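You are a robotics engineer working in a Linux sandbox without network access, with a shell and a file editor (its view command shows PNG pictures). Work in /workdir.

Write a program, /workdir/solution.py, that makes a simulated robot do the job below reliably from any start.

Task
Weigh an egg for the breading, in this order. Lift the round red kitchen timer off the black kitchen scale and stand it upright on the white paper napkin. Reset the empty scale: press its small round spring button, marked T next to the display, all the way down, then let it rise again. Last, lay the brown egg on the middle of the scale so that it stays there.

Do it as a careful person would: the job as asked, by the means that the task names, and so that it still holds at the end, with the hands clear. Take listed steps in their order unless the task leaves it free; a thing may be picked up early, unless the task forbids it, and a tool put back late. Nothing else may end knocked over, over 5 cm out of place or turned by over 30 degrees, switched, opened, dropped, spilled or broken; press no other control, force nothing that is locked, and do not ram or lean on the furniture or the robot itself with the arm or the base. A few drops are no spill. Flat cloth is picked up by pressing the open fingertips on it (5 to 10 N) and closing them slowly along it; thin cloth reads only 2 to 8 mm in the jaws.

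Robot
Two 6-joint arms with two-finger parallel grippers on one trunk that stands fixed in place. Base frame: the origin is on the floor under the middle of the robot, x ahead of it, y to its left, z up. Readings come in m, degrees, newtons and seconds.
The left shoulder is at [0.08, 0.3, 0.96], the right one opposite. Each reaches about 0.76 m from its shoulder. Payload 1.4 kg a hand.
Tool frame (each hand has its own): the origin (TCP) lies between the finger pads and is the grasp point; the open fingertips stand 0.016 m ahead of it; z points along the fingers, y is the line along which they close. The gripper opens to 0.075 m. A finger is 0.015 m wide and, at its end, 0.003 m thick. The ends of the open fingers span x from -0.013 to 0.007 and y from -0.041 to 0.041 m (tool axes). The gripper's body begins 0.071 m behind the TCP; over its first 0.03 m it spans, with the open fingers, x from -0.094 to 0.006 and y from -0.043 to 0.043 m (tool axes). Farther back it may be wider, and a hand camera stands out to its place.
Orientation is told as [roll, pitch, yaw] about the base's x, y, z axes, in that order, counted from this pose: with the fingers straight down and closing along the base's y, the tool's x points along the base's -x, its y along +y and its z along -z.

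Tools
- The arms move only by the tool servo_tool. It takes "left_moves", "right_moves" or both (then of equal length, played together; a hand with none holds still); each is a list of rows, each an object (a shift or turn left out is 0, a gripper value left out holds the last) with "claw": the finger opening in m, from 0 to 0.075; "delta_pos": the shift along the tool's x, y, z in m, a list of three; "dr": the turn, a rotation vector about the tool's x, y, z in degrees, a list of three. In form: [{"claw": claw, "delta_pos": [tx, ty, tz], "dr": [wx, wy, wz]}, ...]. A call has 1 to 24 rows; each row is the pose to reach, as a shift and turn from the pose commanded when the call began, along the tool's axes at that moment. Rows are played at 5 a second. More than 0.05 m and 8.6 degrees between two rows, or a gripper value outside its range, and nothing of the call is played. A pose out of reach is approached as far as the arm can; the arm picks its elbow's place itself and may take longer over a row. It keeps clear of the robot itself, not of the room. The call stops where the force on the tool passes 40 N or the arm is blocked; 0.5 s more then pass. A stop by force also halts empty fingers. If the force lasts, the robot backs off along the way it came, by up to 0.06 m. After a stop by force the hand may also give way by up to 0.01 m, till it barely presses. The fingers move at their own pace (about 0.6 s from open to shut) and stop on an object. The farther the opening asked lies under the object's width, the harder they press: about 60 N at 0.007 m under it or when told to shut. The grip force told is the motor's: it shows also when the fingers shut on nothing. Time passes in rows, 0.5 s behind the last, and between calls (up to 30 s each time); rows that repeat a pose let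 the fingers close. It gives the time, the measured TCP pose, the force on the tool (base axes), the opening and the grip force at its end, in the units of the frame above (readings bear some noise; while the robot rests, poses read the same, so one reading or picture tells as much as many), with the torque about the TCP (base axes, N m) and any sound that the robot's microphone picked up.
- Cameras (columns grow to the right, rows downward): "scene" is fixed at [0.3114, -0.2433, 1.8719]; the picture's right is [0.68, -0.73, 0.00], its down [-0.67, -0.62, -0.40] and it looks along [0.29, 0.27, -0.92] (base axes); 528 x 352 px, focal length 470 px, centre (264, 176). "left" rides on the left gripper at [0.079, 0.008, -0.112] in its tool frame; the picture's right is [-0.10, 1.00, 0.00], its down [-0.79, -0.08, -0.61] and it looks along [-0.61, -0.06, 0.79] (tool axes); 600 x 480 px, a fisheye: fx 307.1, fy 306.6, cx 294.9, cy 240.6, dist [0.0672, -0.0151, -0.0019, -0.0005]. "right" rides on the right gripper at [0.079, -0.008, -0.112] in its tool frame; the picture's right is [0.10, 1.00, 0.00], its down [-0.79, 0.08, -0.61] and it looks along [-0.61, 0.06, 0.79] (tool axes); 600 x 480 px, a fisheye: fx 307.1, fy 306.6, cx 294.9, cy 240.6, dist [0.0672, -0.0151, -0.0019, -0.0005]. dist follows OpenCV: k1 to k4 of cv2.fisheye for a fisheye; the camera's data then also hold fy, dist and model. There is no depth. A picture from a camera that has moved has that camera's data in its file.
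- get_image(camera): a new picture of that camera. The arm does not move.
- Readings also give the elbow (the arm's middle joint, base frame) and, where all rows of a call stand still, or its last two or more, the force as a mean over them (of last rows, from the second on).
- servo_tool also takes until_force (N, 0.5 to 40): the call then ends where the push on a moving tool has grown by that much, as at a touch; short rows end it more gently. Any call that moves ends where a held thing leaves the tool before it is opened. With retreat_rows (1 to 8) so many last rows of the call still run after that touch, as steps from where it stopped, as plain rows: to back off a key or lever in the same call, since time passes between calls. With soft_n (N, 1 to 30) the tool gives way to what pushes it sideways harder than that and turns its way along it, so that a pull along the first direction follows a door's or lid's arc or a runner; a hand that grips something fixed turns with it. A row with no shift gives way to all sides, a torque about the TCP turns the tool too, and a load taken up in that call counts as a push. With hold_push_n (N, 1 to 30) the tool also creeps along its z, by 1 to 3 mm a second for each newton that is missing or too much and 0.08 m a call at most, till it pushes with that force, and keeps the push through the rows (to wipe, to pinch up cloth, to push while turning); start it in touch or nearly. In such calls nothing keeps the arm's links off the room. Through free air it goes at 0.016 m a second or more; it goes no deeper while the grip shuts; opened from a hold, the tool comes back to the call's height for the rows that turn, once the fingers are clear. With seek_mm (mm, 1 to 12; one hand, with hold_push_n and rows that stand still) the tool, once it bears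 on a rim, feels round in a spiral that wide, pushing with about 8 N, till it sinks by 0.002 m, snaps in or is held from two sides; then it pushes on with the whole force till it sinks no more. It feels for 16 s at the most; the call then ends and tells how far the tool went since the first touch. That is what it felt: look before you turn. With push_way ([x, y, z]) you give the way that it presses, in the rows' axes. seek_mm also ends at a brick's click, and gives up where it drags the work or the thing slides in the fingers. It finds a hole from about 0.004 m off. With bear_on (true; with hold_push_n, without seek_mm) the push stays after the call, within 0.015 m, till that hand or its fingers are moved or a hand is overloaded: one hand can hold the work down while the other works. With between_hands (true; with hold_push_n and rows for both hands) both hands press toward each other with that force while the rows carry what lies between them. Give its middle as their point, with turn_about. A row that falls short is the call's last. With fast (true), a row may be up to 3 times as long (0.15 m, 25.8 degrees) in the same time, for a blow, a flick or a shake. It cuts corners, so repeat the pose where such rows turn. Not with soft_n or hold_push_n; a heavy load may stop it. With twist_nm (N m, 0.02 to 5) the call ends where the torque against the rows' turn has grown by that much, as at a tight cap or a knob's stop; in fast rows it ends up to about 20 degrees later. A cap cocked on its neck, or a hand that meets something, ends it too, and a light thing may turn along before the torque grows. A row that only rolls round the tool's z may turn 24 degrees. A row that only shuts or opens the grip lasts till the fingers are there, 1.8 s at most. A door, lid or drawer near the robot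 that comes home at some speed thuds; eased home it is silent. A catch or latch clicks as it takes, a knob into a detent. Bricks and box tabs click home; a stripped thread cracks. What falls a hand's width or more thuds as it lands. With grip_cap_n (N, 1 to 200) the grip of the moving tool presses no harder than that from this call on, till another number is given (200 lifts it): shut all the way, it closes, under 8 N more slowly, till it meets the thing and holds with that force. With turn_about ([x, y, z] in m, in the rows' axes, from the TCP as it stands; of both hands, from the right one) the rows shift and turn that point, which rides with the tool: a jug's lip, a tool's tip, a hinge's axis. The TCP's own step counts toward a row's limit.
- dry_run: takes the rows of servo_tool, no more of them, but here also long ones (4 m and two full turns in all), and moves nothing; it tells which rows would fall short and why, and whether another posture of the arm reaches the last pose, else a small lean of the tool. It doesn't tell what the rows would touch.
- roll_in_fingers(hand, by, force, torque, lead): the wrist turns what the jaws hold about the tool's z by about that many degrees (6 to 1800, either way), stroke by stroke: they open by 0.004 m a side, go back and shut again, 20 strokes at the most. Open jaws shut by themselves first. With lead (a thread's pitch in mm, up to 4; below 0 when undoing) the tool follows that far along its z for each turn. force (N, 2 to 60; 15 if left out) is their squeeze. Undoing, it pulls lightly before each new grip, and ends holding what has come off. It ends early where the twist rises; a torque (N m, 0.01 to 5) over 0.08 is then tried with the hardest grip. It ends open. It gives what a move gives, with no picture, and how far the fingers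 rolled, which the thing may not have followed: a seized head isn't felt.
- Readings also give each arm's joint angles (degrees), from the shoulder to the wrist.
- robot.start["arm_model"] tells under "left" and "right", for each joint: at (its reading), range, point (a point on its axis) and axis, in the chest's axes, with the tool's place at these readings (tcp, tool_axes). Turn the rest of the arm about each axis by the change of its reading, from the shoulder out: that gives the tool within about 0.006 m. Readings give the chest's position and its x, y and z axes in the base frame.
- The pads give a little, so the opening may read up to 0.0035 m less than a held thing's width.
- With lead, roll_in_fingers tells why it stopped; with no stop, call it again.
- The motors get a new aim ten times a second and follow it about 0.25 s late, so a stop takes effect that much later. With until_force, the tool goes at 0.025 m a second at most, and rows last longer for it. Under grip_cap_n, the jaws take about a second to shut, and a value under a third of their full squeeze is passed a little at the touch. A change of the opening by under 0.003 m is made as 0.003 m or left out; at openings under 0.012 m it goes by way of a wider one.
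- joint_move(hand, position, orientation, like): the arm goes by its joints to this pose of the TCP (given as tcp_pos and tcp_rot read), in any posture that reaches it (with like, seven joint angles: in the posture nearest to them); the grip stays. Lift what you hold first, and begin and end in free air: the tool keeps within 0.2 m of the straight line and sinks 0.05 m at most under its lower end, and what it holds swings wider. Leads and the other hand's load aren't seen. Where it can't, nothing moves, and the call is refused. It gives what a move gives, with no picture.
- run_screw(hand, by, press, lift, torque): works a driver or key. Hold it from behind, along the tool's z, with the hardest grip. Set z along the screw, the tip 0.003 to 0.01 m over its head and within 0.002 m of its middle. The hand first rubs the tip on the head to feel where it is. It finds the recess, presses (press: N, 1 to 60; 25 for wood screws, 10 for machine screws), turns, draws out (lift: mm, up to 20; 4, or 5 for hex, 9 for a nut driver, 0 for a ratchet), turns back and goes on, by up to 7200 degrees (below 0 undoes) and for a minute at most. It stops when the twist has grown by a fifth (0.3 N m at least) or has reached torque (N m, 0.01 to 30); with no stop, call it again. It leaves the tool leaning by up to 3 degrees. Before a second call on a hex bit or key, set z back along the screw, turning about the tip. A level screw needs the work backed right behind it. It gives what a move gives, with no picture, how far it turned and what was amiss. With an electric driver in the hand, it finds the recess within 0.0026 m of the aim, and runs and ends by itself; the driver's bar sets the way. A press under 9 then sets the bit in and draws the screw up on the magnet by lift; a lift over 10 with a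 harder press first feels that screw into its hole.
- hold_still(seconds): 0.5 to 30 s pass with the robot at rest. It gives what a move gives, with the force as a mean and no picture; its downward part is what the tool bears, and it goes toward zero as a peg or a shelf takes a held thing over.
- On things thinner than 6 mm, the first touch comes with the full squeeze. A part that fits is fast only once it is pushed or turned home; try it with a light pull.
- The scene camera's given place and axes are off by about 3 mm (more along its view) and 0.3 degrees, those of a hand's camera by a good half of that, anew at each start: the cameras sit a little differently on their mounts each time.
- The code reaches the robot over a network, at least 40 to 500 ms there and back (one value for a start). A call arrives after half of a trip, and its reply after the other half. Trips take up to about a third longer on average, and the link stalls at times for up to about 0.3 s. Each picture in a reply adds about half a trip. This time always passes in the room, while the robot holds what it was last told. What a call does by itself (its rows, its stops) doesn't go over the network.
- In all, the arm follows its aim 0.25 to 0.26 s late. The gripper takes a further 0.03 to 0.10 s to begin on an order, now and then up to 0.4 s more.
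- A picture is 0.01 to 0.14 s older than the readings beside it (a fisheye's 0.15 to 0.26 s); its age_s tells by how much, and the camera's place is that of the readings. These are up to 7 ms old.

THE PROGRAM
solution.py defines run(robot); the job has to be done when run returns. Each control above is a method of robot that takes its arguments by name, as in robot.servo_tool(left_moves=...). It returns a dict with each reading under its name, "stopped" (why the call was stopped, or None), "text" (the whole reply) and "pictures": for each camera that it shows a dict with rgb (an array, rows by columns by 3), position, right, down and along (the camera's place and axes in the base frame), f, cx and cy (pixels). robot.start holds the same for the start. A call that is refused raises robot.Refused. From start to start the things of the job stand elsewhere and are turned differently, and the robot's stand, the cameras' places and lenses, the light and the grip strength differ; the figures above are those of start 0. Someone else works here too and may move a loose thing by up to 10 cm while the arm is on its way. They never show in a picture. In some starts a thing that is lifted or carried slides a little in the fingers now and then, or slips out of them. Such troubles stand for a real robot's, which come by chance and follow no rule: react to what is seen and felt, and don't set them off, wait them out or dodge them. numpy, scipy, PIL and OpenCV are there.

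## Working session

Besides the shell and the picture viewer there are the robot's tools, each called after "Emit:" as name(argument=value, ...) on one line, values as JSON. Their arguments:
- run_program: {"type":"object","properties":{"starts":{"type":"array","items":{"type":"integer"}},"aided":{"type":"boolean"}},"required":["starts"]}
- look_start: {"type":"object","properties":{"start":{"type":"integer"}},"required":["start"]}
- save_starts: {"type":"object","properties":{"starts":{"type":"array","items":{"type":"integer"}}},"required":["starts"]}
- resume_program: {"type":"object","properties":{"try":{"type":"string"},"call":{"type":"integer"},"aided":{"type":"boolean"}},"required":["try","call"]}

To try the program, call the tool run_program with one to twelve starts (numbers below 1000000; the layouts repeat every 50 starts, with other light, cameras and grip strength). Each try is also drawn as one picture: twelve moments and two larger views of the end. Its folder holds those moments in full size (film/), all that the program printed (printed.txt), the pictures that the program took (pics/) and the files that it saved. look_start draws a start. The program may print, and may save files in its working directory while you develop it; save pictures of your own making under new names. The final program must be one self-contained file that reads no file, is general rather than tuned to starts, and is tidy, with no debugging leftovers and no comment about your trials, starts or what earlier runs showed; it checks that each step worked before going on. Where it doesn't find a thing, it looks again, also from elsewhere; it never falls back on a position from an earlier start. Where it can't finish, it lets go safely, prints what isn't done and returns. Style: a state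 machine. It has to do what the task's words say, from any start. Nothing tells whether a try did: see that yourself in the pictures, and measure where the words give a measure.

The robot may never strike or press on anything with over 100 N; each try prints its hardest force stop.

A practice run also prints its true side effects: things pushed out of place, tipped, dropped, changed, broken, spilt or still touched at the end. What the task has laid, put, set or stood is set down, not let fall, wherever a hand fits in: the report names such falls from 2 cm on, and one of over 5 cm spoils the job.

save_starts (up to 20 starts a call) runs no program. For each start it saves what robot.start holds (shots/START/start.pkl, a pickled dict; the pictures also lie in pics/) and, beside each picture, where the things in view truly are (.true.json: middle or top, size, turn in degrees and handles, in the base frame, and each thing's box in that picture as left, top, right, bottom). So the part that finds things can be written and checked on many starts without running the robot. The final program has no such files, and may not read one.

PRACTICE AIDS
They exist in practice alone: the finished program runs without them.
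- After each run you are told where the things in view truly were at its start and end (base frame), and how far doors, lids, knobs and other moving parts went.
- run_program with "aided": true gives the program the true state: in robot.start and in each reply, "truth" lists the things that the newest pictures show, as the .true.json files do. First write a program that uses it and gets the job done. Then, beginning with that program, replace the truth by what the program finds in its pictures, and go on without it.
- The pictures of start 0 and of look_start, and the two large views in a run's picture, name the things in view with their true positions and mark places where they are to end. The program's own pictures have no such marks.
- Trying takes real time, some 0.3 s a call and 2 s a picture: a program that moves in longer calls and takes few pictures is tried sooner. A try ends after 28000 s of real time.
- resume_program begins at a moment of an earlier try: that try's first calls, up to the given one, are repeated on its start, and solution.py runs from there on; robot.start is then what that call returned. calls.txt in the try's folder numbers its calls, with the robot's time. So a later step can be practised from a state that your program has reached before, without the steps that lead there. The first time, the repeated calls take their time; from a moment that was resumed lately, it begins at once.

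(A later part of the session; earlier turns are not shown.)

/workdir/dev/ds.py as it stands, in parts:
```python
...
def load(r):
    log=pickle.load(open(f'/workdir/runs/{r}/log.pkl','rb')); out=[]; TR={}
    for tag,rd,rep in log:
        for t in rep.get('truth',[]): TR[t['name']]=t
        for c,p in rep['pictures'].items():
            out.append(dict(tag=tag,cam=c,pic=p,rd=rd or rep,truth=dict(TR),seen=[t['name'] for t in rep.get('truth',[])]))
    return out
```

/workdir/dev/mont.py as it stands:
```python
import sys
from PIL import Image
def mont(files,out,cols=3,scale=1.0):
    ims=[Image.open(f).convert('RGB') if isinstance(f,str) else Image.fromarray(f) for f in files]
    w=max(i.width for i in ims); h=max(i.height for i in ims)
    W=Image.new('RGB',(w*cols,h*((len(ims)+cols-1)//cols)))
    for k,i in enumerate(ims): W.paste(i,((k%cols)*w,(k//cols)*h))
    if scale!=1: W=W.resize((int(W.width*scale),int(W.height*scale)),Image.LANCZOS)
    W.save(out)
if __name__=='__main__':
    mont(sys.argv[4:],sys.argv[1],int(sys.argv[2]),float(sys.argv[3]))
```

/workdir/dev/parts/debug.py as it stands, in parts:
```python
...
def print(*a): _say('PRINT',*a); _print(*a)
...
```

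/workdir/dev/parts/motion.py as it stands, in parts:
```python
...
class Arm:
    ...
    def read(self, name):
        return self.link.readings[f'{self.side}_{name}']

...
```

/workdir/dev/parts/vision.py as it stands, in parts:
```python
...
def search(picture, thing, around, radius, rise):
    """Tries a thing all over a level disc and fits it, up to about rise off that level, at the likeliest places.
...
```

Emit:
run_program(starts=[100,103,106,107,108,112,114,118,152,117], aided=true)

```text
start 100: the program ran to its end; ended at 147 s after 92 calls; force stops 0; side effects: none; picture: runs/019_start100/film.png
truly, at the start (base frame, m): kitchen timer middle [0.61, 0.0, 0.935], turned -90.0 degrees; paper napkin middle [0.568, -0.222, 0.901], its own corners [[0.479, -0.19, 0.9], [0.56, -0.316, 0.9], [0.56, -0.316, 0.901], [0.479, -0.19, 0.901]], 54% lying open; kitchen scale tare button middle [0.504, -0.055, 0.919], slid to -0.0 (shut 0.0, open 0.002); egg middle [0.521, 0.318, 0.921], turned 60.0 degrees; kitchen scale pan top [0.608, 0.0, 0.918], turned -90.0 degrees; kitchen scale middle [0.59, 0.0, 0.909], turned -90.0 degrees; small ramekin middle [0.695, 0.475, 0.923], turned -90.0 degrees; dial middle [0.61, 0.0, 0.966], turned to 0.0 degrees (shut 0.0, open 355.0)
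truly, at the end (base frame, m): kitchen timer middle [0.569, -0.222, 0.918], turned -110.0 degrees; paper napkin middle [0.568, -0.222, 0.901], its own corners [[0.479, -0.19, 0.9], [0.56, -0.316, 0.9], [0.56, -0.316, 0.901], [0.479, -0.19, 0.901]], 54% lying open; kitchen scale tare button middle [0.504, -0.055, 0.919], slid to -0.0 (shut 0.0, open 0.002); egg middle [0.614, -0.004, 0.938], turned -19.0 degrees; kitchen scale pan top [0.608, 0.0, 0.918], turned -90.0 degrees; dial middle [0.569, -0.222, 0.949], turned to 0.0 degrees (shut 0.0, open 355.0)
truly, parts that move: kitchen scale tare button slides from 0 (shut) to 2 (open) mm: -0 at the start, -0 to 2 on the way, -0 at the end; dial turns from 0 (shut) to 355 (open) degrees: 0 at the start, 0 to 0 on the way, 0 at the end
FAULT none
The job is done.
su take pu su tare su take pu su co su

start 103: the program ran to its end; ended at 179 s after 103 calls; force stops 0; side effects: none; picture: runs/019_start103/film.png
truly, at the start (base frame, m): kitchen timer middle [0.56, 0.0, 0.935], turned -90.0 degrees; paper napkin middle [0.518, -0.222, 0.901], its own corners [[0.429, -0.19, 0.9], [0.51, -0.316, 0.9], [0.51, -0.316, 0.901], [0.429, -0.19, 0.901]], 54% lying open; kitchen scale tare button middle [0.454, -0.055, 0.919], slid to -0.0 (shut 0.0, open 0.002); egg middle [0.521, 0.133, 0.921], turned 55.0 degrees; kitchen scale pan top [0.558, 0.0, 0.918], turned -90.0 degrees; small ramekin middle [0.645, 0.475, 0.923], turned -90.0 degrees; dial middle [0.56, 0.0, 0.966], turned to 0.0 degrees (shut 0.0, open 355.0); kitchen scale middle [0.54, 0.0, 0.909], turned -90.0 degrees; rectangular dish middle [0.722, 0.253, 0.934], turned -90.0 degrees; fork middle [0.69, 0.395, 0.911],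 turned -4.0 degrees; tongs middle [0.639, -0.612, 0.915], turned -92.0 degrees
truly, at the end (base frame, m): kitchen timer middle [0.518, -0.222, 0.918], turned -111.0 degrees; paper napkin middle [0.518, -0.222, 0.901], its own corners [[0.429, -0.19, 0.9], [0.51, -0.316, 0.9], [0.51, -0.316, 0.901], [0.429, -0.19, 0.901]], 54% lying open; kitchen scale tare button middle [0.454, -0.055, 0.919], slid to -0.0 (shut 0.0, open 0.002); egg middle [0.561, -0.005, 0.938], turned 162.0 degrees; kitchen scale pan top [0.558, 0.0, 0.918], turned -90.0 degrees; dial middle [0.518, -0.222, 0.949], turned to 0.0 degrees (shut 0.0, open 355.0); small ramekin middle [0.645, 0.475, 0.923], turned -90.0 degrees; tongs middle [0.639, -0.612, 0.915], turned -92.0 degrees
truly, parts that move: kitchen scale tare button slides from 0 (shut) to 2 (open) mm: -0 at the start, -0 to 2 on the way, -0 at the end; dial turns from 0 (shut) to 355 (open) degrees: 0 at the start, 0 to 0 on the way, 0 at the end
FAULT dropegg
put: the right arm was stopped: let fall
The job is done.
su take pu su tare su take pu re su take pu su co su

start 106: the program ran to its end; ended at 244 s after 138 calls; force stops 0; side effects: none; picture: runs/019_start106/film.png
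truly, at the start (base frame, m): kitchen timer middle [0.61, 0.0, 0.935], turned -90.0 degrees; paper napkin middle [0.568, -0.222, 0.901], its own corners [[0.479, -0.19, 0.9], [0.56, -0.316, 0.9], [0.56, -0.316, 0.901], [0.479, -0.19, 0.901]], 54% lying open; kitchen scale tare button middle [0.504, -0.055, 0.919], slid to -0.0 (shut 0.0, open 0.002); egg middle [0.517, 0.218, 0.921], turned 90.0 degrees; kitchen scale pan top [0.608, 0.0, 0.918], turned -90.0 degrees; kitchen scale middle [0.59, 0.0, 0.909], turned -90.0 degrees; small ramekin middle [0.695, 0.475, 0.923], turned -90.0 degrees; dial middle [0.61, 0.0, 0.966], turned to 0.0 degrees (shut 0.0, open 355.0)
truly, at the end (base frame, m): kitchen timer middle [0.57, -0.223, 0.918], turned -102.0 degrees; paper napkin middle [0.568, -0.222, 0.901], its own corners [[0.479, -0.19, 0.9], [0.56, -0.316, 0.9], [0.56, -0.316, 0.901], [0.479, -0.19, 0.901]], 54% lying open; kitchen scale tare button middle [0.504, -0.055, 0.919], slid to -0.0 (shut 0.0, open 0.002); egg middle [0.602, -0.001, 0.937], turned 155.0 degrees; kitchen scale pan top [0.608, 0.0, 0.918], turned -90.0 degrees; dial middle [0.57, -0.223, 0.949], turned to 0.2 degrees (shut 0.0, open 355.0)
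truly, parts that move: kitchen scale tare button slides from 0 (shut) to 2 (open) mm: -0 at the start, -0 to 2 on the way, -0 at the end; dial turns from 0 (shut) to 355 (open) degrees: 0 at the start, 0 to 0.2 on the way, 0.2 at the end
FAULT droptimer dropegg
put: the right arm was stopped: let fall
put: the left arm was stopped: let fall
The job is done.
su take pu re su take pu su tare su take pu re su take pu su co su

start 107: the program ran to its end; ended at 177 s after 92 calls; force stops 0; side effects: none; picture: runs/019_start107/film.png
truly, at the start (base frame, m): kitchen timer middle [0.61, 0.05, 0.935], turned -90.0 degrees; paper napkin middle [0.568, -0.172, 0.901], its own corners [[0.479, -0.14, 0.9], [0.56, -0.266, 0.9], [0.56, -0.266, 0.901], [0.479, -0.14, 0.901]], 54% lying open; kitchen scale tare button middle [0.504, -0.005, 0.919], slid to -0.0 (shut 0.0, open 0.002); egg middle [0.604, 0.202, 0.921], turned -32.0 degrees; kitchen scale pan top [0.608, 0.05, 0.918], turned -90.0 degrees; kitchen scale middle [0.59, 0.05, 0.909], turned -90.0 degrees; dial middle [0.61, 0.05, 0.966], turned to 0.0 degrees (shut 0.0, open 355.0)
truly, at the end (base frame, m): kitchen timer middle [0.568, -0.175, 0.918], turned -116.0 degrees; paper napkin middle [0.568, -0.172, 0.901], its own corners [[0.479, -0.14, 0.9], [0.56, -0.266, 0.9], [0.56, -0.266, 0.901], [0.479, -0.14, 0.901]], 54% lying open; kitchen scale tare button middle [0.504, -0.005, 0.919], slid to -0.0 (shut 0.0, open 0.002); egg middle [0.62, 0.049, 0.937], turned -32.0 degrees; kitchen scale pan top [0.608, 0.05, 0.918], turned -90.0 degrees
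truly, parts that move: kitchen scale tare button slides from 0 (shut) to 2 (open) mm: -0 at the start, -0 to 1.5 on the way, -0 at the end; dial turns from 0 (shut) to 355 (open) degrees: 0 at the start, 0 to 0.1 on the way, 0.1 at the end
FAULT none
The job is done.
su take pu su tare su take pu su co su

start 108: the program ran to its end; ended at 190 s after 131 calls; force stops 0; side effects: none; picture: runs/019_start108/film.png
truly, at the start (base frame, m): kitchen timer middle [0.61, 0.05, 0.935], turned -90.0 degrees; paper napkin middle [0.568, -0.172, 0.901], its own corners [[0.479, -0.14, 0.9], [0.56, -0.266, 0.9], [0.56, -0.266, 0.901], [0.479, -0.14, 0.901]], 54% lying open; kitchen scale tare button middle [0.504, -0.005, 0.919], slid to -0.0 (shut 0.0, open 0.002); egg middle [0.621, 0.35, 0.921], turned -138.0 degrees; kitchen scale pan top [0.608, 0.05, 0.918], turned -90.0 degrees; kitchen scale middle [0.59, 0.05, 0.909], turned -90.0 degrees; dial middle [0.61, 0.05, 0.966], turned to 0.0 degrees (shut 0.0, open 355.0); small ramekin middle [0.695, 0.525, 0.923], turned -90.0 degrees
truly, at the end (base frame, m): kitchen timer middle [0.564, -0.174, 0.918], turned -109.0 degrees; paper napkin middle [0.568, -0.172, 0.901], its own corners [[0.479, -0.14, 0.9], [0.56, -0.266, 0.9], [0.56, -0.265, 0.901], [0.479, -0.14, 0.901]], 54% lying open; kitchen scale tare button middle [0.504, -0.005, 0.919], slid to -0.0 (shut 0.0, open 0.002); egg middle [0.607, 0.049, 0.938], turned 144.0 degrees; kitchen scale pan top [0.608, 0.05, 0.918], turned -90.0 degrees
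truly, parts that move: kitchen scale tare button slides from 0 (shut) to 2 (open) mm: -0 at the start, -0 to 2 on the way, -0 at the end; dial turns from 0 (shut) to 355 (open) degrees: 0 at the start, 0 to 0 on the way, 0 at the end
FAULT droptimer dropegg
put: the right arm was stopped: let fall
put: the left arm was stopped: let fall
The job is done.
su take pu re su take pu su tare su take pu re su take pu su co su

start 112: the program ran to its end; ended at 227 s after 138 calls; force stops 0; side effects: none; picture: runs/019_start112/film.png
truly, at the start (base frame, m): kitchen timer middle [0.61, 0.0, 0.935], turned -90.0 degrees; paper napkin middle [0.568, -0.222, 0.901], its own corners [[0.479, -0.19, 0.9], [0.56, -0.316, 0.9], [0.56, -0.316, 0.901], [0.479, -0.19, 0.901]], 54% lying open; kitchen scale tare button middle [0.504, -0.055, 0.919], slid to -0.0 (shut 0.0, open 0.002); egg middle [0.439, 0.26, 0.921], turned -94.0 degrees; kitchen scale pan top [0.608, 0.0, 0.918], turned -90.0 degrees; kitchen scale middle [0.59, 0.0, 0.909], turned -90.0 degrees; small ramekin middle [0.695, 0.475, 0.923], turned -90.0 degrees; dial middle [0.61, 0.0, 0.966], turned to 0.0 degrees (shut 0.0, open 355.0)
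truly, at the end (base frame, m): kitchen timer middle [0.568, -0.224, 0.918], turned -107.0 degrees; paper napkin middle [0.568, -0.221, 0.901], its own corners [[0.479, -0.19, 0.9], [0.561, -0.315, 0.9], [0.561, -0.315, 0.901], [0.479, -0.19, 0.901]], 54% lying open; kitchen scale tare button middle [0.504, -0.055, 0.919], slid to -0.0 (shut 0.0, open 0.002); egg middle [0.611, -0.005, 0.937], turned -40.0 degrees; kitchen scale pan top [0.608, 0.0, 0.918], turned -90.0 degrees; dial middle [0.568, -0.224, 0.949], turned to 0.0 degrees (shut 0.0, open 355.0)
truly, parts that move: kitchen scale tare button slides from 0 (shut) to 2 (open) mm: -0 at the start, -0 to 2 on the way, -0 at the end; dial turns from 0 (shut) to 355 (open) degrees: 0 at the start, 0 to 0 on the way, 0 at the end
FAULT droptimer dropegg
put: the right arm was stopped: let fall
put: the left arm was stopped: let fall
The job is done.
su take pu re su take pu su tare su take pu re su take pu su co su

start 114: the program ran to its end; ended at 216 s after 133 calls; force stops 0; side effects: none; picture: runs/019_start114/film.png
truly, at the start (base frame, m): kitchen timer middle [0.61, 0.0, 0.935], turned -90.0 degrees; paper napkin middle [0.568, -0.222, 0.901], its own corners [[0.479, -0.19, 0.9], [0.56, -0.316, 0.9], [0.56, -0.316, 0.901], [0.479, -0.19, 0.901]], 54% lying open; kitchen scale tare button middle [0.504, -0.055, 0.919], slid to -0.0 (shut 0.0, open 0.002); egg middle [0.617, 0.232, 0.921], turned 0.0 degrees; kitchen scale pan top [0.608, 0.0, 0.918], turned -90.0 degrees; kitchen scale middle [0.59, 0.0, 0.909], turned -90.0 degrees; small ramekin middle [0.695, 0.475, 0.923], turned -90.0 degrees; dial middle [0.61, 0.0, 0.966], turned to 0.0 degrees (shut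 0.0, open 355.0)
truly, at the end (base frame, m): kitchen timer middle [0.57, -0.222, 0.918], turned -107.0 degrees; paper napkin middle [0.568, -0.222, 0.901], its own corners [[0.479, -0.19, 0.9], [0.56, -0.316, 0.9], [0.56, -0.316, 0.901], [0.479, -0.19, 0.901]], 54% lying open; kitchen scale tare button middle [0.504, -0.055, 0.919], slid to -0.0 (shut 0.0, open 0.002); egg middle [0.61, -0.004, 0.937], turned -43.0 degrees; kitchen scale pan top [0.608, 0.0, 0.918], turned -90.0 degrees; dial middle [0.57, -0.222, 0.949], turned to 0.0 degrees (shut 0.0, open 355.0)
truly, parts that move: kitchen scale tare button slides from 0 (shut) to 2 (open) mm: -0 at the start, -0 to 2 on the way, -0 at the end; dial turns from 0 (shut) to 355 (open) degrees: 0 at the start, 0 to 0 on the way, 0 at the end
FAULT droptimer dropegg
put: the right arm was stopped: let fall
put: the left arm was stopped: let fall
The job is done.
su take pu re su take pu su tare su take pu re su take pu su co su

start 118: the program ran to its end; ended at 122 s after 85 calls; force stops 0; side effects: none; picture: runs/019_start118/film.png
truly, at the start (base frame, m): kitchen timer middle [0.56, 0.1, 0.935], turned -90.0 degrees; paper napkin middle [0.518, -0.122, 0.901], its own corners [[0.429, -0.09, 0.9], [0.51, -0.216, 0.9], [0.51, -0.216, 0.901], [0.429, -0.09, 0.901]], 54% lying open; kitchen scale tare button middle [0.454, 0.045, 0.919], slid to -0.0 (shut 0.0, open 0.002); egg middle [0.39, 0.205, 0.921], turned -90.0 degrees; kitchen scale pan top [0.558, 0.1, 0.918], turned -90.0 degrees; dial middle [0.56, 0.1, 0.966], turned to 0.0 degrees (shut 0.0, open 355.0); kitchen scale middle [0.54, 0.1, 0.909], turned -90.0 degrees; tongs middle [0.639, -0.512, 0.915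], turned -92.0 degrees; rectangular dish middle [0.722, 0.353, 0.934], turned -90.0 degrees
truly, at the end (base frame, m): kitchen timer middle [0.526, -0.128, 0.918], turned -112.0 degrees; paper napkin middle [0.518, -0.122, 0.901], its own corners [[0.429, -0.09, 0.9], [0.51, -0.216, 0.9], [0.51, -0.216, 0.901], [0.429, -0.09, 0.901]], 54% lying open; kitchen scale tare button middle [0.454, 0.045, 0.919], slid to -0.0 (shut 0.0, open 0.002); egg middle [0.57, 0.096, 0.937], turned -42.0 degrees; kitchen scale pan top [0.558, 0.1, 0.918], turned -90.0 degrees; tongs middle [0.639, -0.512, 0.915], turned -92.0 degrees; small ramekin middle [0.645, 0.575, 0.923], turned -90.0 degrees
truly, parts that move: kitchen scale tare button slides from 0 (shut) to 2 (open) mm: -0 at the start, -0 to 2 on the way, -0 at the end; dial turns from 0 (shut) to 355 (open) degrees: 0 at the start, 0 to 0 on the way, 0 at the end
FAULT none
The job is done.
su take pu su tare su take pu su co su

start 152: the program ran to its end; ended at 183 s after 127 calls; force stops 0; side effects: none; picture: runs/019_start152/film.png
truly, at the start (base frame, m): kitchen timer middle [0.66, -0.05, 0.935], turned -90.0 degrees; paper napkin middle [0.618, -0.272, 0.901], its own corners [[0.529, -0.24, 0.9], [0.61, -0.366, 0.9], [0.61, -0.366, 0.901], [0.529, -0.24, 0.901]], 54% lying open; kitchen scale tare button middle [0.554, -0.105, 0.919], slid to -0.0 (shut 0.0, open 0.002); egg middle [0.525, 0.24, 0.921], turned -162.0 degrees; kitchen scale pan top [0.658, -0.05, 0.918], turned -90.0 degrees; kitchen scale middle [0.64, -0.05, 0.909], turned -90.0 degrees; dial middle [0.66, -0.05, 0.966], turned to 0.0 degrees (shut 0.0, open 355.0)
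truly, at the end (base frame, m): kitchen timer middle [0.621, -0.272, 0.918], turned -109.0 degrees; paper napkin middle [0.618, -0.272, 0.901], its own corners [[0.529, -0.24, 0.9], [0.61, -0.366, 0.9], [0.61, -0.366, 0.901], [0.529, -0.24, 0.901]], 54% lying open; kitchen scale tare button middle [0.554, -0.105, 0.919], slid to -0.0 (shut 0.0, open 0.002); egg middle [0.658, -0.048, 0.938], turned -176.0 degrees; kitchen scale pan top [0.658, -0.05, 0.918], turned -90.0 degrees; dial middle [0.621, -0.272, 0.949], turned to 0.0 degrees (shut 0.0, open 355.0)
truly, parts that move: kitchen scale tare button slides from 0 (shut) to 2 (open) mm: -0 at the start, -0 to 2 on the way, -0 at the end; dial turns from 0 (shut) to 355 (open) degrees: 0 at the start, 0 to 0 on the way, 0 at the end
FAULT none
The job is done.
su take pu su tare su take pu su take pu su co su

start 117: the program ran to its end; ended at 159 s after 103 calls; force stops 0; side effects: none; picture: runs/019_start117/film.png
truly, at the start (base frame, m): kitchen timer middle [0.56, 0.1, 0.935], turned -90.0 degrees; paper napkin middle [0.518, -0.122, 0.901], its own corners [[0.429, -0.09, 0.9], [0.51, -0.216, 0.9], [0.51, -0.216, 0.901], [0.429, -0.09, 0.901]], 54% lying open; kitchen scale tare button middle [0.454, 0.045, 0.919], slid to -0.0 (shut 0.0, open 0.002); egg middle [0.575, 0.358, 0.921], turned 170.0 degrees; kitchen scale pan top [0.558, 0.1, 0.918], turned -90.0 degrees; dial middle [0.56, 0.1, 0.966], turned to 0.0 degrees (shut 0.0, open 355.0); kitchen scale middle [0.54, 0.1, 0.909], turned -90.0 degrees; tongs middle [0.639, -0.512, 0.915], turned -92.0 degrees; rectangular dish middle [0.722, 0.353, 0.934], turned -90.0 degrees
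truly, at the end (base frame, m): kitchen timer middle [0.526, -0.128, 0.918], turned -104.0 degrees; paper napkin middle [0.518, -0.121, 0.901], its own corners [[0.429, -0.089, 0.9], [0.51, -0.215, 0.9], [0.51, -0.215, 0.901], [0.429, -0.089, 0.901]], 54% lying open; kitchen scale tare button middle [0.454, 0.045, 0.919], slid to -0.0 (shut 0.0, open 0.002); egg middle [0.553, 0.093, 0.937], turned 152.0 degrees; kitchen scale pan top [0.558, 0.1, 0.918], turned -90.0 degrees; small ramekin middle [0.645, 0.575, 0.923], turned -90.0 degrees; tongs middle [0.639, -0.512, 0.915], turned -92.0 degrees
truly, parts that move: kitchen scale tare button slides from 0 (shut) to 2 (open) mm: -0 at the start, -0 to 2 on the way, -0 at the end; dial turns from 0 (shut) to 355 (open) degrees: 0 at the start, 0 to 0 on the way, 0 at the end
FAULT dropegg
put: the left arm was stopped: let fall
The job is done.
su take pu su tare su take pu re su take pu su co su
```

```bash
cd /workdir; awk '/STATE tare/{f=1} f&&/STATE survey/{exit} f' runs/019_start107/trace.txt | cut -c1-200; python3 - <<'EOF'
import re,glob
for d in sorted(glob.glob('runs/01[2-9]_*')):
    L=open(d+'/trace.txt').read().split('\n'); on=False; out=[]; hd=''
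    for l in L:
        if l.startswith('STATE'): on='tare' in l
        if not on: continue
        m=re.search(r'push err(\[.*?\]) z([\d.]+) F(\[.*?\]) (\S+)',l)
        if ' go ' in l and not out: hd=' '.join(l.split()[-4:-1])+' '+l.split()[3]
        if 'click' in l: out.append('C')
        if m: out.append(f"{eval(m.group(1))[2]:.0f}/{m.group(2)[2:]}/{eval(m.group(3))[2]:.0f}N/{float(m.group(4))*1e3:.1f}")
    if out: print(d[5:],hd,' '.join(out))
EOF
```

```text
STATE tare 80.6
  #43 t86.7 go right [0.459, -0.037, 1.03] err[-2.6, 1.6, -0.3] bend49 tilt34 hd34 op0.0 
  #44 t89.2 go right [0.504, -0.008, 0.977] err[-0.4, -0.6, 1.5] bend40 tilt34 hd33 op0.0 
    locate True shift[-3.1, 3.5, 8.7] twist[4.0, -1.8, 1.4] [0.5914, 0.053, 0.8989] hd1 like0.78 sup[100, 100] n[121, 41]
  #46 t91.4 go right [0.504, -0.008, 0.947] err[1.6, -0.2, -1.9] bend50 tilt34 hd33 op0.0 
    locate True shift[-4.8, 4.6, 6.2] twist[4.0, -1.9, 1.3] [0.5959, 0.0489, 0.9023] hd-0 like0.27 sup[100, 21] n[112, 42]
     TEXT 48 heard: click
  #48 push err[1.0, 0.9, 7.9] z0.9312 F[5.5, 4.0, 3.6] 0.0015
  #49 push err[5.5, 5.1, 14.7] z0.929 F[1.7, -0.8, 5.5] -0.0
  #50 t98.3 go right [0.504, -0.007, 0.962] err[-0.3, -0.2, -1.2] bend44 tilt34 hd33 op0.0 
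012_start10 bend50 tilt28 hd29 right C 8/9379/4N/2.0 16/9366/11N/2.0
012_start11 bend46 tilt22 hd37 right C 7/9398/5N/2.0 15/9385/10N/2.0
012_start13 bend54 tilt20 hd-33 left C 5/94/6N/2.0 14/9398/7N/2.0
012_start14 bend47 tilt27 hd30 right C 8/9328/7N/2.0 16/9324/10N/2.0
012_start15 bend47 tilt24 hd36 right C 7/9357/5N/2.0 16/9353/9N/2.0
012_start16 bend47 tilt22 hd37 right C 8/9398/2N/2.0 16/9385/8N/2.0
012_start2 bend45 tilt28 hd21 right C 7/9466/4N/2.0 15/945/8N/2.0
012_start4 bend47 tilt24 hd-38 left C 5/9398/6N/2.0 14/9393/10N/2.0
012_start5 bend46 tilt24 hd37 right C 7/939/6N/2.0 15/938/9N/2.0
012_start52 bend50 tilt30 hd21 right C 8/9484/4N/0.9 14/9453/8N/2.0
012_start7 bend51 tilt34 hd34 right C 4/9303/2N/1.9 13/93/9N/2.0
012_start8 bend50 tilt34 hd33 right C 6/9309/7N/2.0 14/9304/8N/2.0
013_start102 bend45 tilt28 hd22 right C 7/9455/5N/2.0 15/945/9N/2.0
013_start17 bend48 tilt22 hd-33 left C 7/9326/4N/2.0 16/9318/10N/2.0
013_start19 bend45 tilt21 hd36 right C 6/9393/8N/2.0 14/9388/10N/2.0
013_start2 bend51 tilt29 hd21 right C 5/9459/7N/2.0 13/945/5N/2.0
013_start52 bend44 tilt28 hd22 right C 7/9467/3N/2.0 16/9462/7N/2.0
013_start57 bend45 tilt32 hd34 right C 8/9308/5N/2.0 16/9298/8N/2.0
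013_start58 bend50 tilt34 hd33 right C 7/931/6N/2.0 15/93/10N/2.0
013_start62 bend47 tilt26 hd29 right C 6/939/6N/2.0 14/938/10N/2.0
014_start50 bend45 tilt25 hd29 right C 7/9357/0N/1.6 15/9349/8N/2.0
014_start54 bend45 tilt21 hd36 right C 6/9412/5N/2.0 14/9405/8N/2.0
014_start55 bend47 tilt24 hd36 right C 8/9399/4N/1.4 16/938/10N/2.0
015_start51 bend48 tilt26 hd29 right C 6/9375/5N/2.0 14/9366/8N/2.0
015_start53 bend52 tilt19 hd32 right C 6/9351/9N/2.0 15/9346/8N/2.0
015_start55 bend48 tilt24 hd36 right C 6/9385/-0N/1.9 14/9377/11N/2.0
015_start56 bend46 tilt28 hd29 right C 8/9306/4N/2.0 16/9298/9N/2.0
015_start57 bend50 tilt34 hd34 right C 6/9301/6N/2.0 15/9299/7N/2.0
015_start59 bend55 tilt20 hd-33 left C 6/9448/8N/2.0 14/9443/9N/2.0
016_start60 bend45 tilt26 hd29 right C 6/9377/8N/2.0 14/937/10N/2.0
016_start61 bend50 tilt24 hd32 right C 8/9396/6N/2.0 16/9387/9N/2.0
016_start64 bend48 tilt28 hd29 right C 7/9325/8N/2.0 16/9323/10N/2.0
016_start65 bend47 tilt24 hd36 right C 8/9358/5N/2.0 17/9352/9N/2.0
016_start66 bend49 tilt22 hd36 right C 7/9395/8N/2.0 15/9389/10N/2.0
016_start67 bend40 tilt27 hd33 right C 7/9394/1N/1.7 14/9377/5N/2.0
016_start68 bend50 tilt20 hd-33 left C 7/9379/4N/2.0 14/9367/6N/2.0
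017_start63 bend53 tilt20 hd-32 left C 7/9405/4N/2.0 14/9386/7N/2.0
017_start69 bend49 tilt26 hd-36 left C 7/939/1N/1.8 15/9379/8N/2.0
018_start102 bend50 tilt30 hd21 right C 5/9461/8N/2.0 14/9459/7N/2.0
019_start100 bend50 tilt28 hd29 right C 8/9359/4N/2.0 16/9346/9N/2.0
019_start103 bend52 tilt20 hd33 right C 7/9353/8N/2.0 15/9345/12N/2.0
019_start106 bend51 tilt30 hd29 right C 6/9296/5N/2.0 15/9289/9N/2.0
019_start107 bend50 tilt34 hd33 right C 8/9312/4N/1.5 15/929/6N/-0.0
019_start108 bend49 tilt34 hd34 right C 6/9312/7N/2.0 14/9303/7N/2.0
019_start112 bend48 tilt26 hd28 right C 7/9396/4N/2.0 15/9384/7N/2.0
019_start114 bend48 tilt28 hd30 right C 7/9326/7N/2.0 15/9323/10N/2.0
019_start117 bend49 tilt22 hd-33 left C 8/9335/3N/1.3 16/9318/9N/2.0
019_start118 bend50 tilt20 hd-34 left C 6/9393/3N/0.9 13/9371/8N/2.0
019_start152 bend50 tilt30 hd22 right C 6/9459/6N/2.0 15/9453/10N/2.0
```

```bash
cd /workdir; python3 - <<'EOF'
import re,glob,numpy as np,json
for d in sorted(glob.glob('runs/01[2-9]_*')):
    L=open(d+'/trace.txt').read().split('\n'); on=False; out=[]; hd=''
    for l in L:
        if l.startswith('STATE'): on='tare' in l
        if not on: continue
        m=re.search(r'push err(\[.*?\]) z([\d.]+) F(\[.*?\]) (\S+)',l)
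        if ' go ' in l and not out: h=np.radians(float(re.search(r'hd(-?\d+)',l).group(1))); t=re.search(r'tilt(\d+)',l).group(1); e0=eval(re.search(r'err(\[.*?\])',l).group(1))
        if 'locate' in l: loc=l.split()[-5:-2]
        if m:
            e=eval(m.group(1)); out.append(f"({e[0]*np.cos(h)+e[1]*np.sin(h):4.1f},{-e[0]*np.sin(h)+e[1]*np.cos(h):4.1f},{e[2]:4.1f}) {float(m.group(4))*1e3:.1f}")
    if out: print(d[5:].ljust(13),'tilt',t,' '.join(out),' '.join(loc))
print([t for t in json.load(open('shots/0/pics/000_scene.true.json'))['things'] if 'button' in t['name']])
EOF
python3 dev/mont.py /tmp/m.png 2 1.0 $(ls runs/019_start107/pics/05*_right.png | head -2); ls runs/019_start107/pics | tr '\n' ' '
```

```text
012_start10   tilt 28 (-0.8, 0.4, 7.8) 2.0 (-0.5, 1.0,15.5) 2.0 like0.45 sup[100, 71]
012_start11   tilt 22 ( 0.2,-0.6, 7.4) 2.0 ( 0.2,-0.6,15.1) 2.0 like0.71 sup[100, 100]
012_start13   tilt 20 ( 0.1, 1.6, 5.4) 2.0 (-0.1, 1.4,14.2) 2.0 like0.75 sup[100, 89]
012_start14   tilt 27 (-1.2, 0.3, 7.7) 2.0 (-1.4, 0.8,16.3) 2.0 like0.74 sup[100, 100]
012_start15   tilt 24 (-1.0, 0.5, 7.1) 2.0 (-1.1,-0.1,15.7) 2.0 like0.44 sup[100, 88]
012_start16   tilt 22 (-1.0,-0.5, 8.3) 2.0 (-1.0,-1.1,16.0) 2.0 like0.59 sup[100, 100]
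012_start2    tilt 28 ( 1.0, 1.0, 7.4) 2.0 ( 0.7, 0.4,14.8) 2.0 like0.72 sup[100, 100]
012_start4    tilt 24 (-0.4,-0.0, 5.4) 2.0 (-0.8,-1.1,13.9) 2.0 like0.81 sup[100, 100]
012_start5    tilt 24 (-0.5, 0.5, 7.1) 2.0 (-0.7,-1.2,15.1) 2.0 like0.76 sup[100, 100]
012_start52   tilt 30 ( 1.2, 1.5, 8.2) 0.9 ( 1.1, 1.7,14.1) 2.0 like0.78 sup[100, 98]
012_start7    tilt 34 (-0.8, 0.8, 4.3) 1.9 (-0.7, 0.8,13.0) 2.0 like0.21 sup[93, 19]
012_start8    tilt 34 ( 0.2, 0.5, 5.9) 2.0 ( 0.2,-1.1,14.4) 2.0 like0.38 sup[100, 54]
013_start102  tilt 28 (-1.3, 1.2, 6.7) 2.0 (-1.3, 0.7,15.2) 2.0 like0.78 sup[100, 100]
013_start17   tilt 22 ( 0.9,-0.1, 7.4) 2.0 ( 0.7,-0.6,15.6) 2.0 like0.81 sup[100, 100]
013_start19   tilt 21 (-1.8, 2.1, 6.0) 2.0 (-1.9, 1.9,14.5) 2.0 like0.57 sup[100, 97]
013_start2    tilt 29 ( 0.1, 1.6, 5.2) 2.0 (-0.3, 1.6,13.3) 2.0 like0.66 sup[100, 96]
013_start52   tilt 28 ( 3.1, 1.8, 7.4) 2.0 ( 2.7, 1.7,15.9) 2.0 like0.80 sup[100, 100]
013_start57   tilt 32 ( 1.5,-0.4, 7.8) 2.0 ( 3.7, 0.6,15.8) 2.0 like0.43 sup[95, 51]
013_start58   tilt 34 (-0.3, 0.6, 7.3) 2.0 (-0.2,-1.2,15.3) 2.0 like0.29 sup[88, 40]
013_start62   tilt 26 (-0.7, 0.5, 5.6) 2.0 (-0.6,-0.2,13.6) 2.0 like0.77 sup[100, 98]
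014_start50   tilt 25 (-1.5,-0.6, 6.7) 1.6 (-1.3, 0.5,14.9) 2.0 like0.69 sup[100, 98]
014_start54   tilt 21 ( 1.2, 1.3, 5.7) 2.0 ( 1.3,-0.3,14.0) 2.0 like0.62 sup[100, 100]
014_start55   tilt 24 ( 1.2, 0.8, 8.4) 1.4 ( 1.0,-0.7,15.5) 2.0 like0.67 sup[100, 100]
015_start51   tilt 26 (-1.0, 0.2, 6.3) 2.0 (-1.1,-0.5,14.4) 2.0 like0.76 sup[100, 98]
015_start53   tilt 19 (-0.5,-1.7, 6.4) 2.0 (-0.9,-0.0,14.9) 2.0 like0.71 sup[100, 100]
015_start55   tilt 24 (-0.3,-0.0, 5.7) 1.9 (-0.2, 0.2,13.9) 2.0 like0.62 sup[100, 100]
015_start56   tilt 28 ( 1.0, 0.2, 8.0) 2.0 ( 1.1, 0.2,16.2) 2.0 like0.33 sup[100, 67]
015_start57   tilt 34 ( 1.9, 1.0, 6.0) 2.0 ( 4.0, 0.1,14.8) 2.0 like0.35 sup[95, 40]
015_start59   tilt 20 ( 0.5,-1.0, 6.0) 2.0 ( 0.3, 0.9,14.5) 2.0 like0.82 sup[100, 93]
016_start60   tilt 26 ( 0.4, 1.8, 5.7) 2.0 ( 0.5,-0.2,14.0) 2.0 like0.77 sup[100, 100]
016_start61   tilt 24 (-0.7, 1.0, 7.7) 2.0 (-0.9,-0.6,15.8) 2.0 like0.75 sup[100, 100]
016_start64   tilt 28 (-0.8,-0.1, 7.3) 2.0 (-0.8, 0.9,16.1) 2.0 like0.57 sup[99, 78]
016_start65   tilt 24 (-2.7, 0.1, 8.2) 2.0 (-2.6,-0.9,16.6) 2.0 like0.34 sup[100, 72]
016_start66   tilt 22 (-1.4,-1.9, 6.6) 2.0 (-1.5,-1.4,15.0) 2.0 like0.67 sup[100, 100]
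016_start67   tilt 27 ( 1.0, 0.4, 7.0) 1.7 ( 0.9, 1.3,14.3) 2.0 like0.76 sup[100, 98]
016_start68   tilt 20 ( 0.9,-0.6, 6.7) 2.0 ( 0.7, 0.7,14.5) 2.0 like0.79 sup[100, 90]
017_start63   tilt 20 (-0.9, 0.7, 7.0) 2.0 (-0.9,-1.3,14.1) 2.0 like0.79 sup[100, 93]
017_start69   tilt 26 ( 0.9, 0.0, 6.9) 1.8 ( 0.7,-0.8,14.8) 2.0 like0.86 sup[100, 100]
018_start102  tilt 30 ( 1.6, 0.0, 5.3) 2.0 ( 1.4, 0.0,14.1) 2.0 like0.75 sup[100, 100]
019_start100  tilt 28 (-0.7, 0.6, 8.3) 2.0 (-0.7,-0.7,16.0) 2.0 like0.72 sup[100, 98]
019_start103  tilt 20 (-0.1,-1.5, 6.9) 2.0 (-0.1,-1.2,15.1) 2.0 like0.65 sup[100, 100]
019_start106  tilt 30 ( 2.1, 1.8, 6.3) 2.0 ( 2.0,-0.5,14.6) 2.0 like0.40 sup[97, 58]
019_start107  tilt 34 ( 1.3, 0.2, 7.9) 1.5 ( 7.4, 1.3,14.7) -0.0 like0.27 sup[100, 21]
019_start108  tilt 34 ( 0.3, 0.2, 6.4) 2.0 ( 0.3, 0.4,14.5) 2.0 like0.41 sup[100, 62]
019_start112  tilt 26 (-0.3,-3.0, 7.1) 2.0 (-0.3,-2.7,14.9) 2.0 like0.61 sup[100, 80]
019_start114  tilt 28 (-1.2, 1.7, 6.7) 2.0 (-1.3, 1.5,15.4) 2.0 like0.70 sup[100, 98]
019_start117  tilt 22 ( 2.0, 0.0, 8.2) 1.3 ( 2.1, 1.9,15.5) 2.0 like0.80 sup[100, 99]
019_start118  tilt 20 (-0.1, 1.0, 6.2) 0.9 (-0.0, 1.1,13.0) 2.0 like0.76 sup[100, 85]
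019_start152  tilt 30 ( 0.4, 0.6, 6.3) 2.0 ( 0.8, 1.9,14.7) 2.0 like0.59 sup[96, 79]
[{'name': 'kitchen scale tare button', 'centre': [0.504, -0.055, 0.919], 'handles': [[0.504, -0.055, 0.921]], 'moves': 'slides', 'axis': [0.0, 0.0, -1.0], 'now': -0.0, 'shut_open': [0.0, 0.002], 'box': [255, 236, 264, 245]}]
000_left.json 000_left.png 000_right.json 000_right.png 000_scene.json 000_scene.png 007_scene.json 007_scene.png 010_right.json 010_right.png 012_right.json 012_right.png 015_right.json 015_right.png 018_right.json 018_right.png 020_right.json 020_right.png 023_right.json 023_right.png 025_right.json 025_right.png 030_right.json 030_right.png 033_right.json 033_right.png 036_right.json 036_right.png 038_right.json 038_right.png 055_scene.json 055_scene.png 059_right.json 059_right.png 061_right.json 061_right.png 070_scene.json 070_scene.png 072_left.json 072_left.png 075_left.json 075_left.png 078_left.json 078_left.png 081_left.json 081_left.png 083_left.json 083_left.png 086_left.json 086_left.png 088_left.json 088_left.png 093_left.json 093_left.png 096_left.json 096_left.png 099_left.json 099_left.png 114_scene.json 114_scene.png 116_scene.json 116_scene.png 
```

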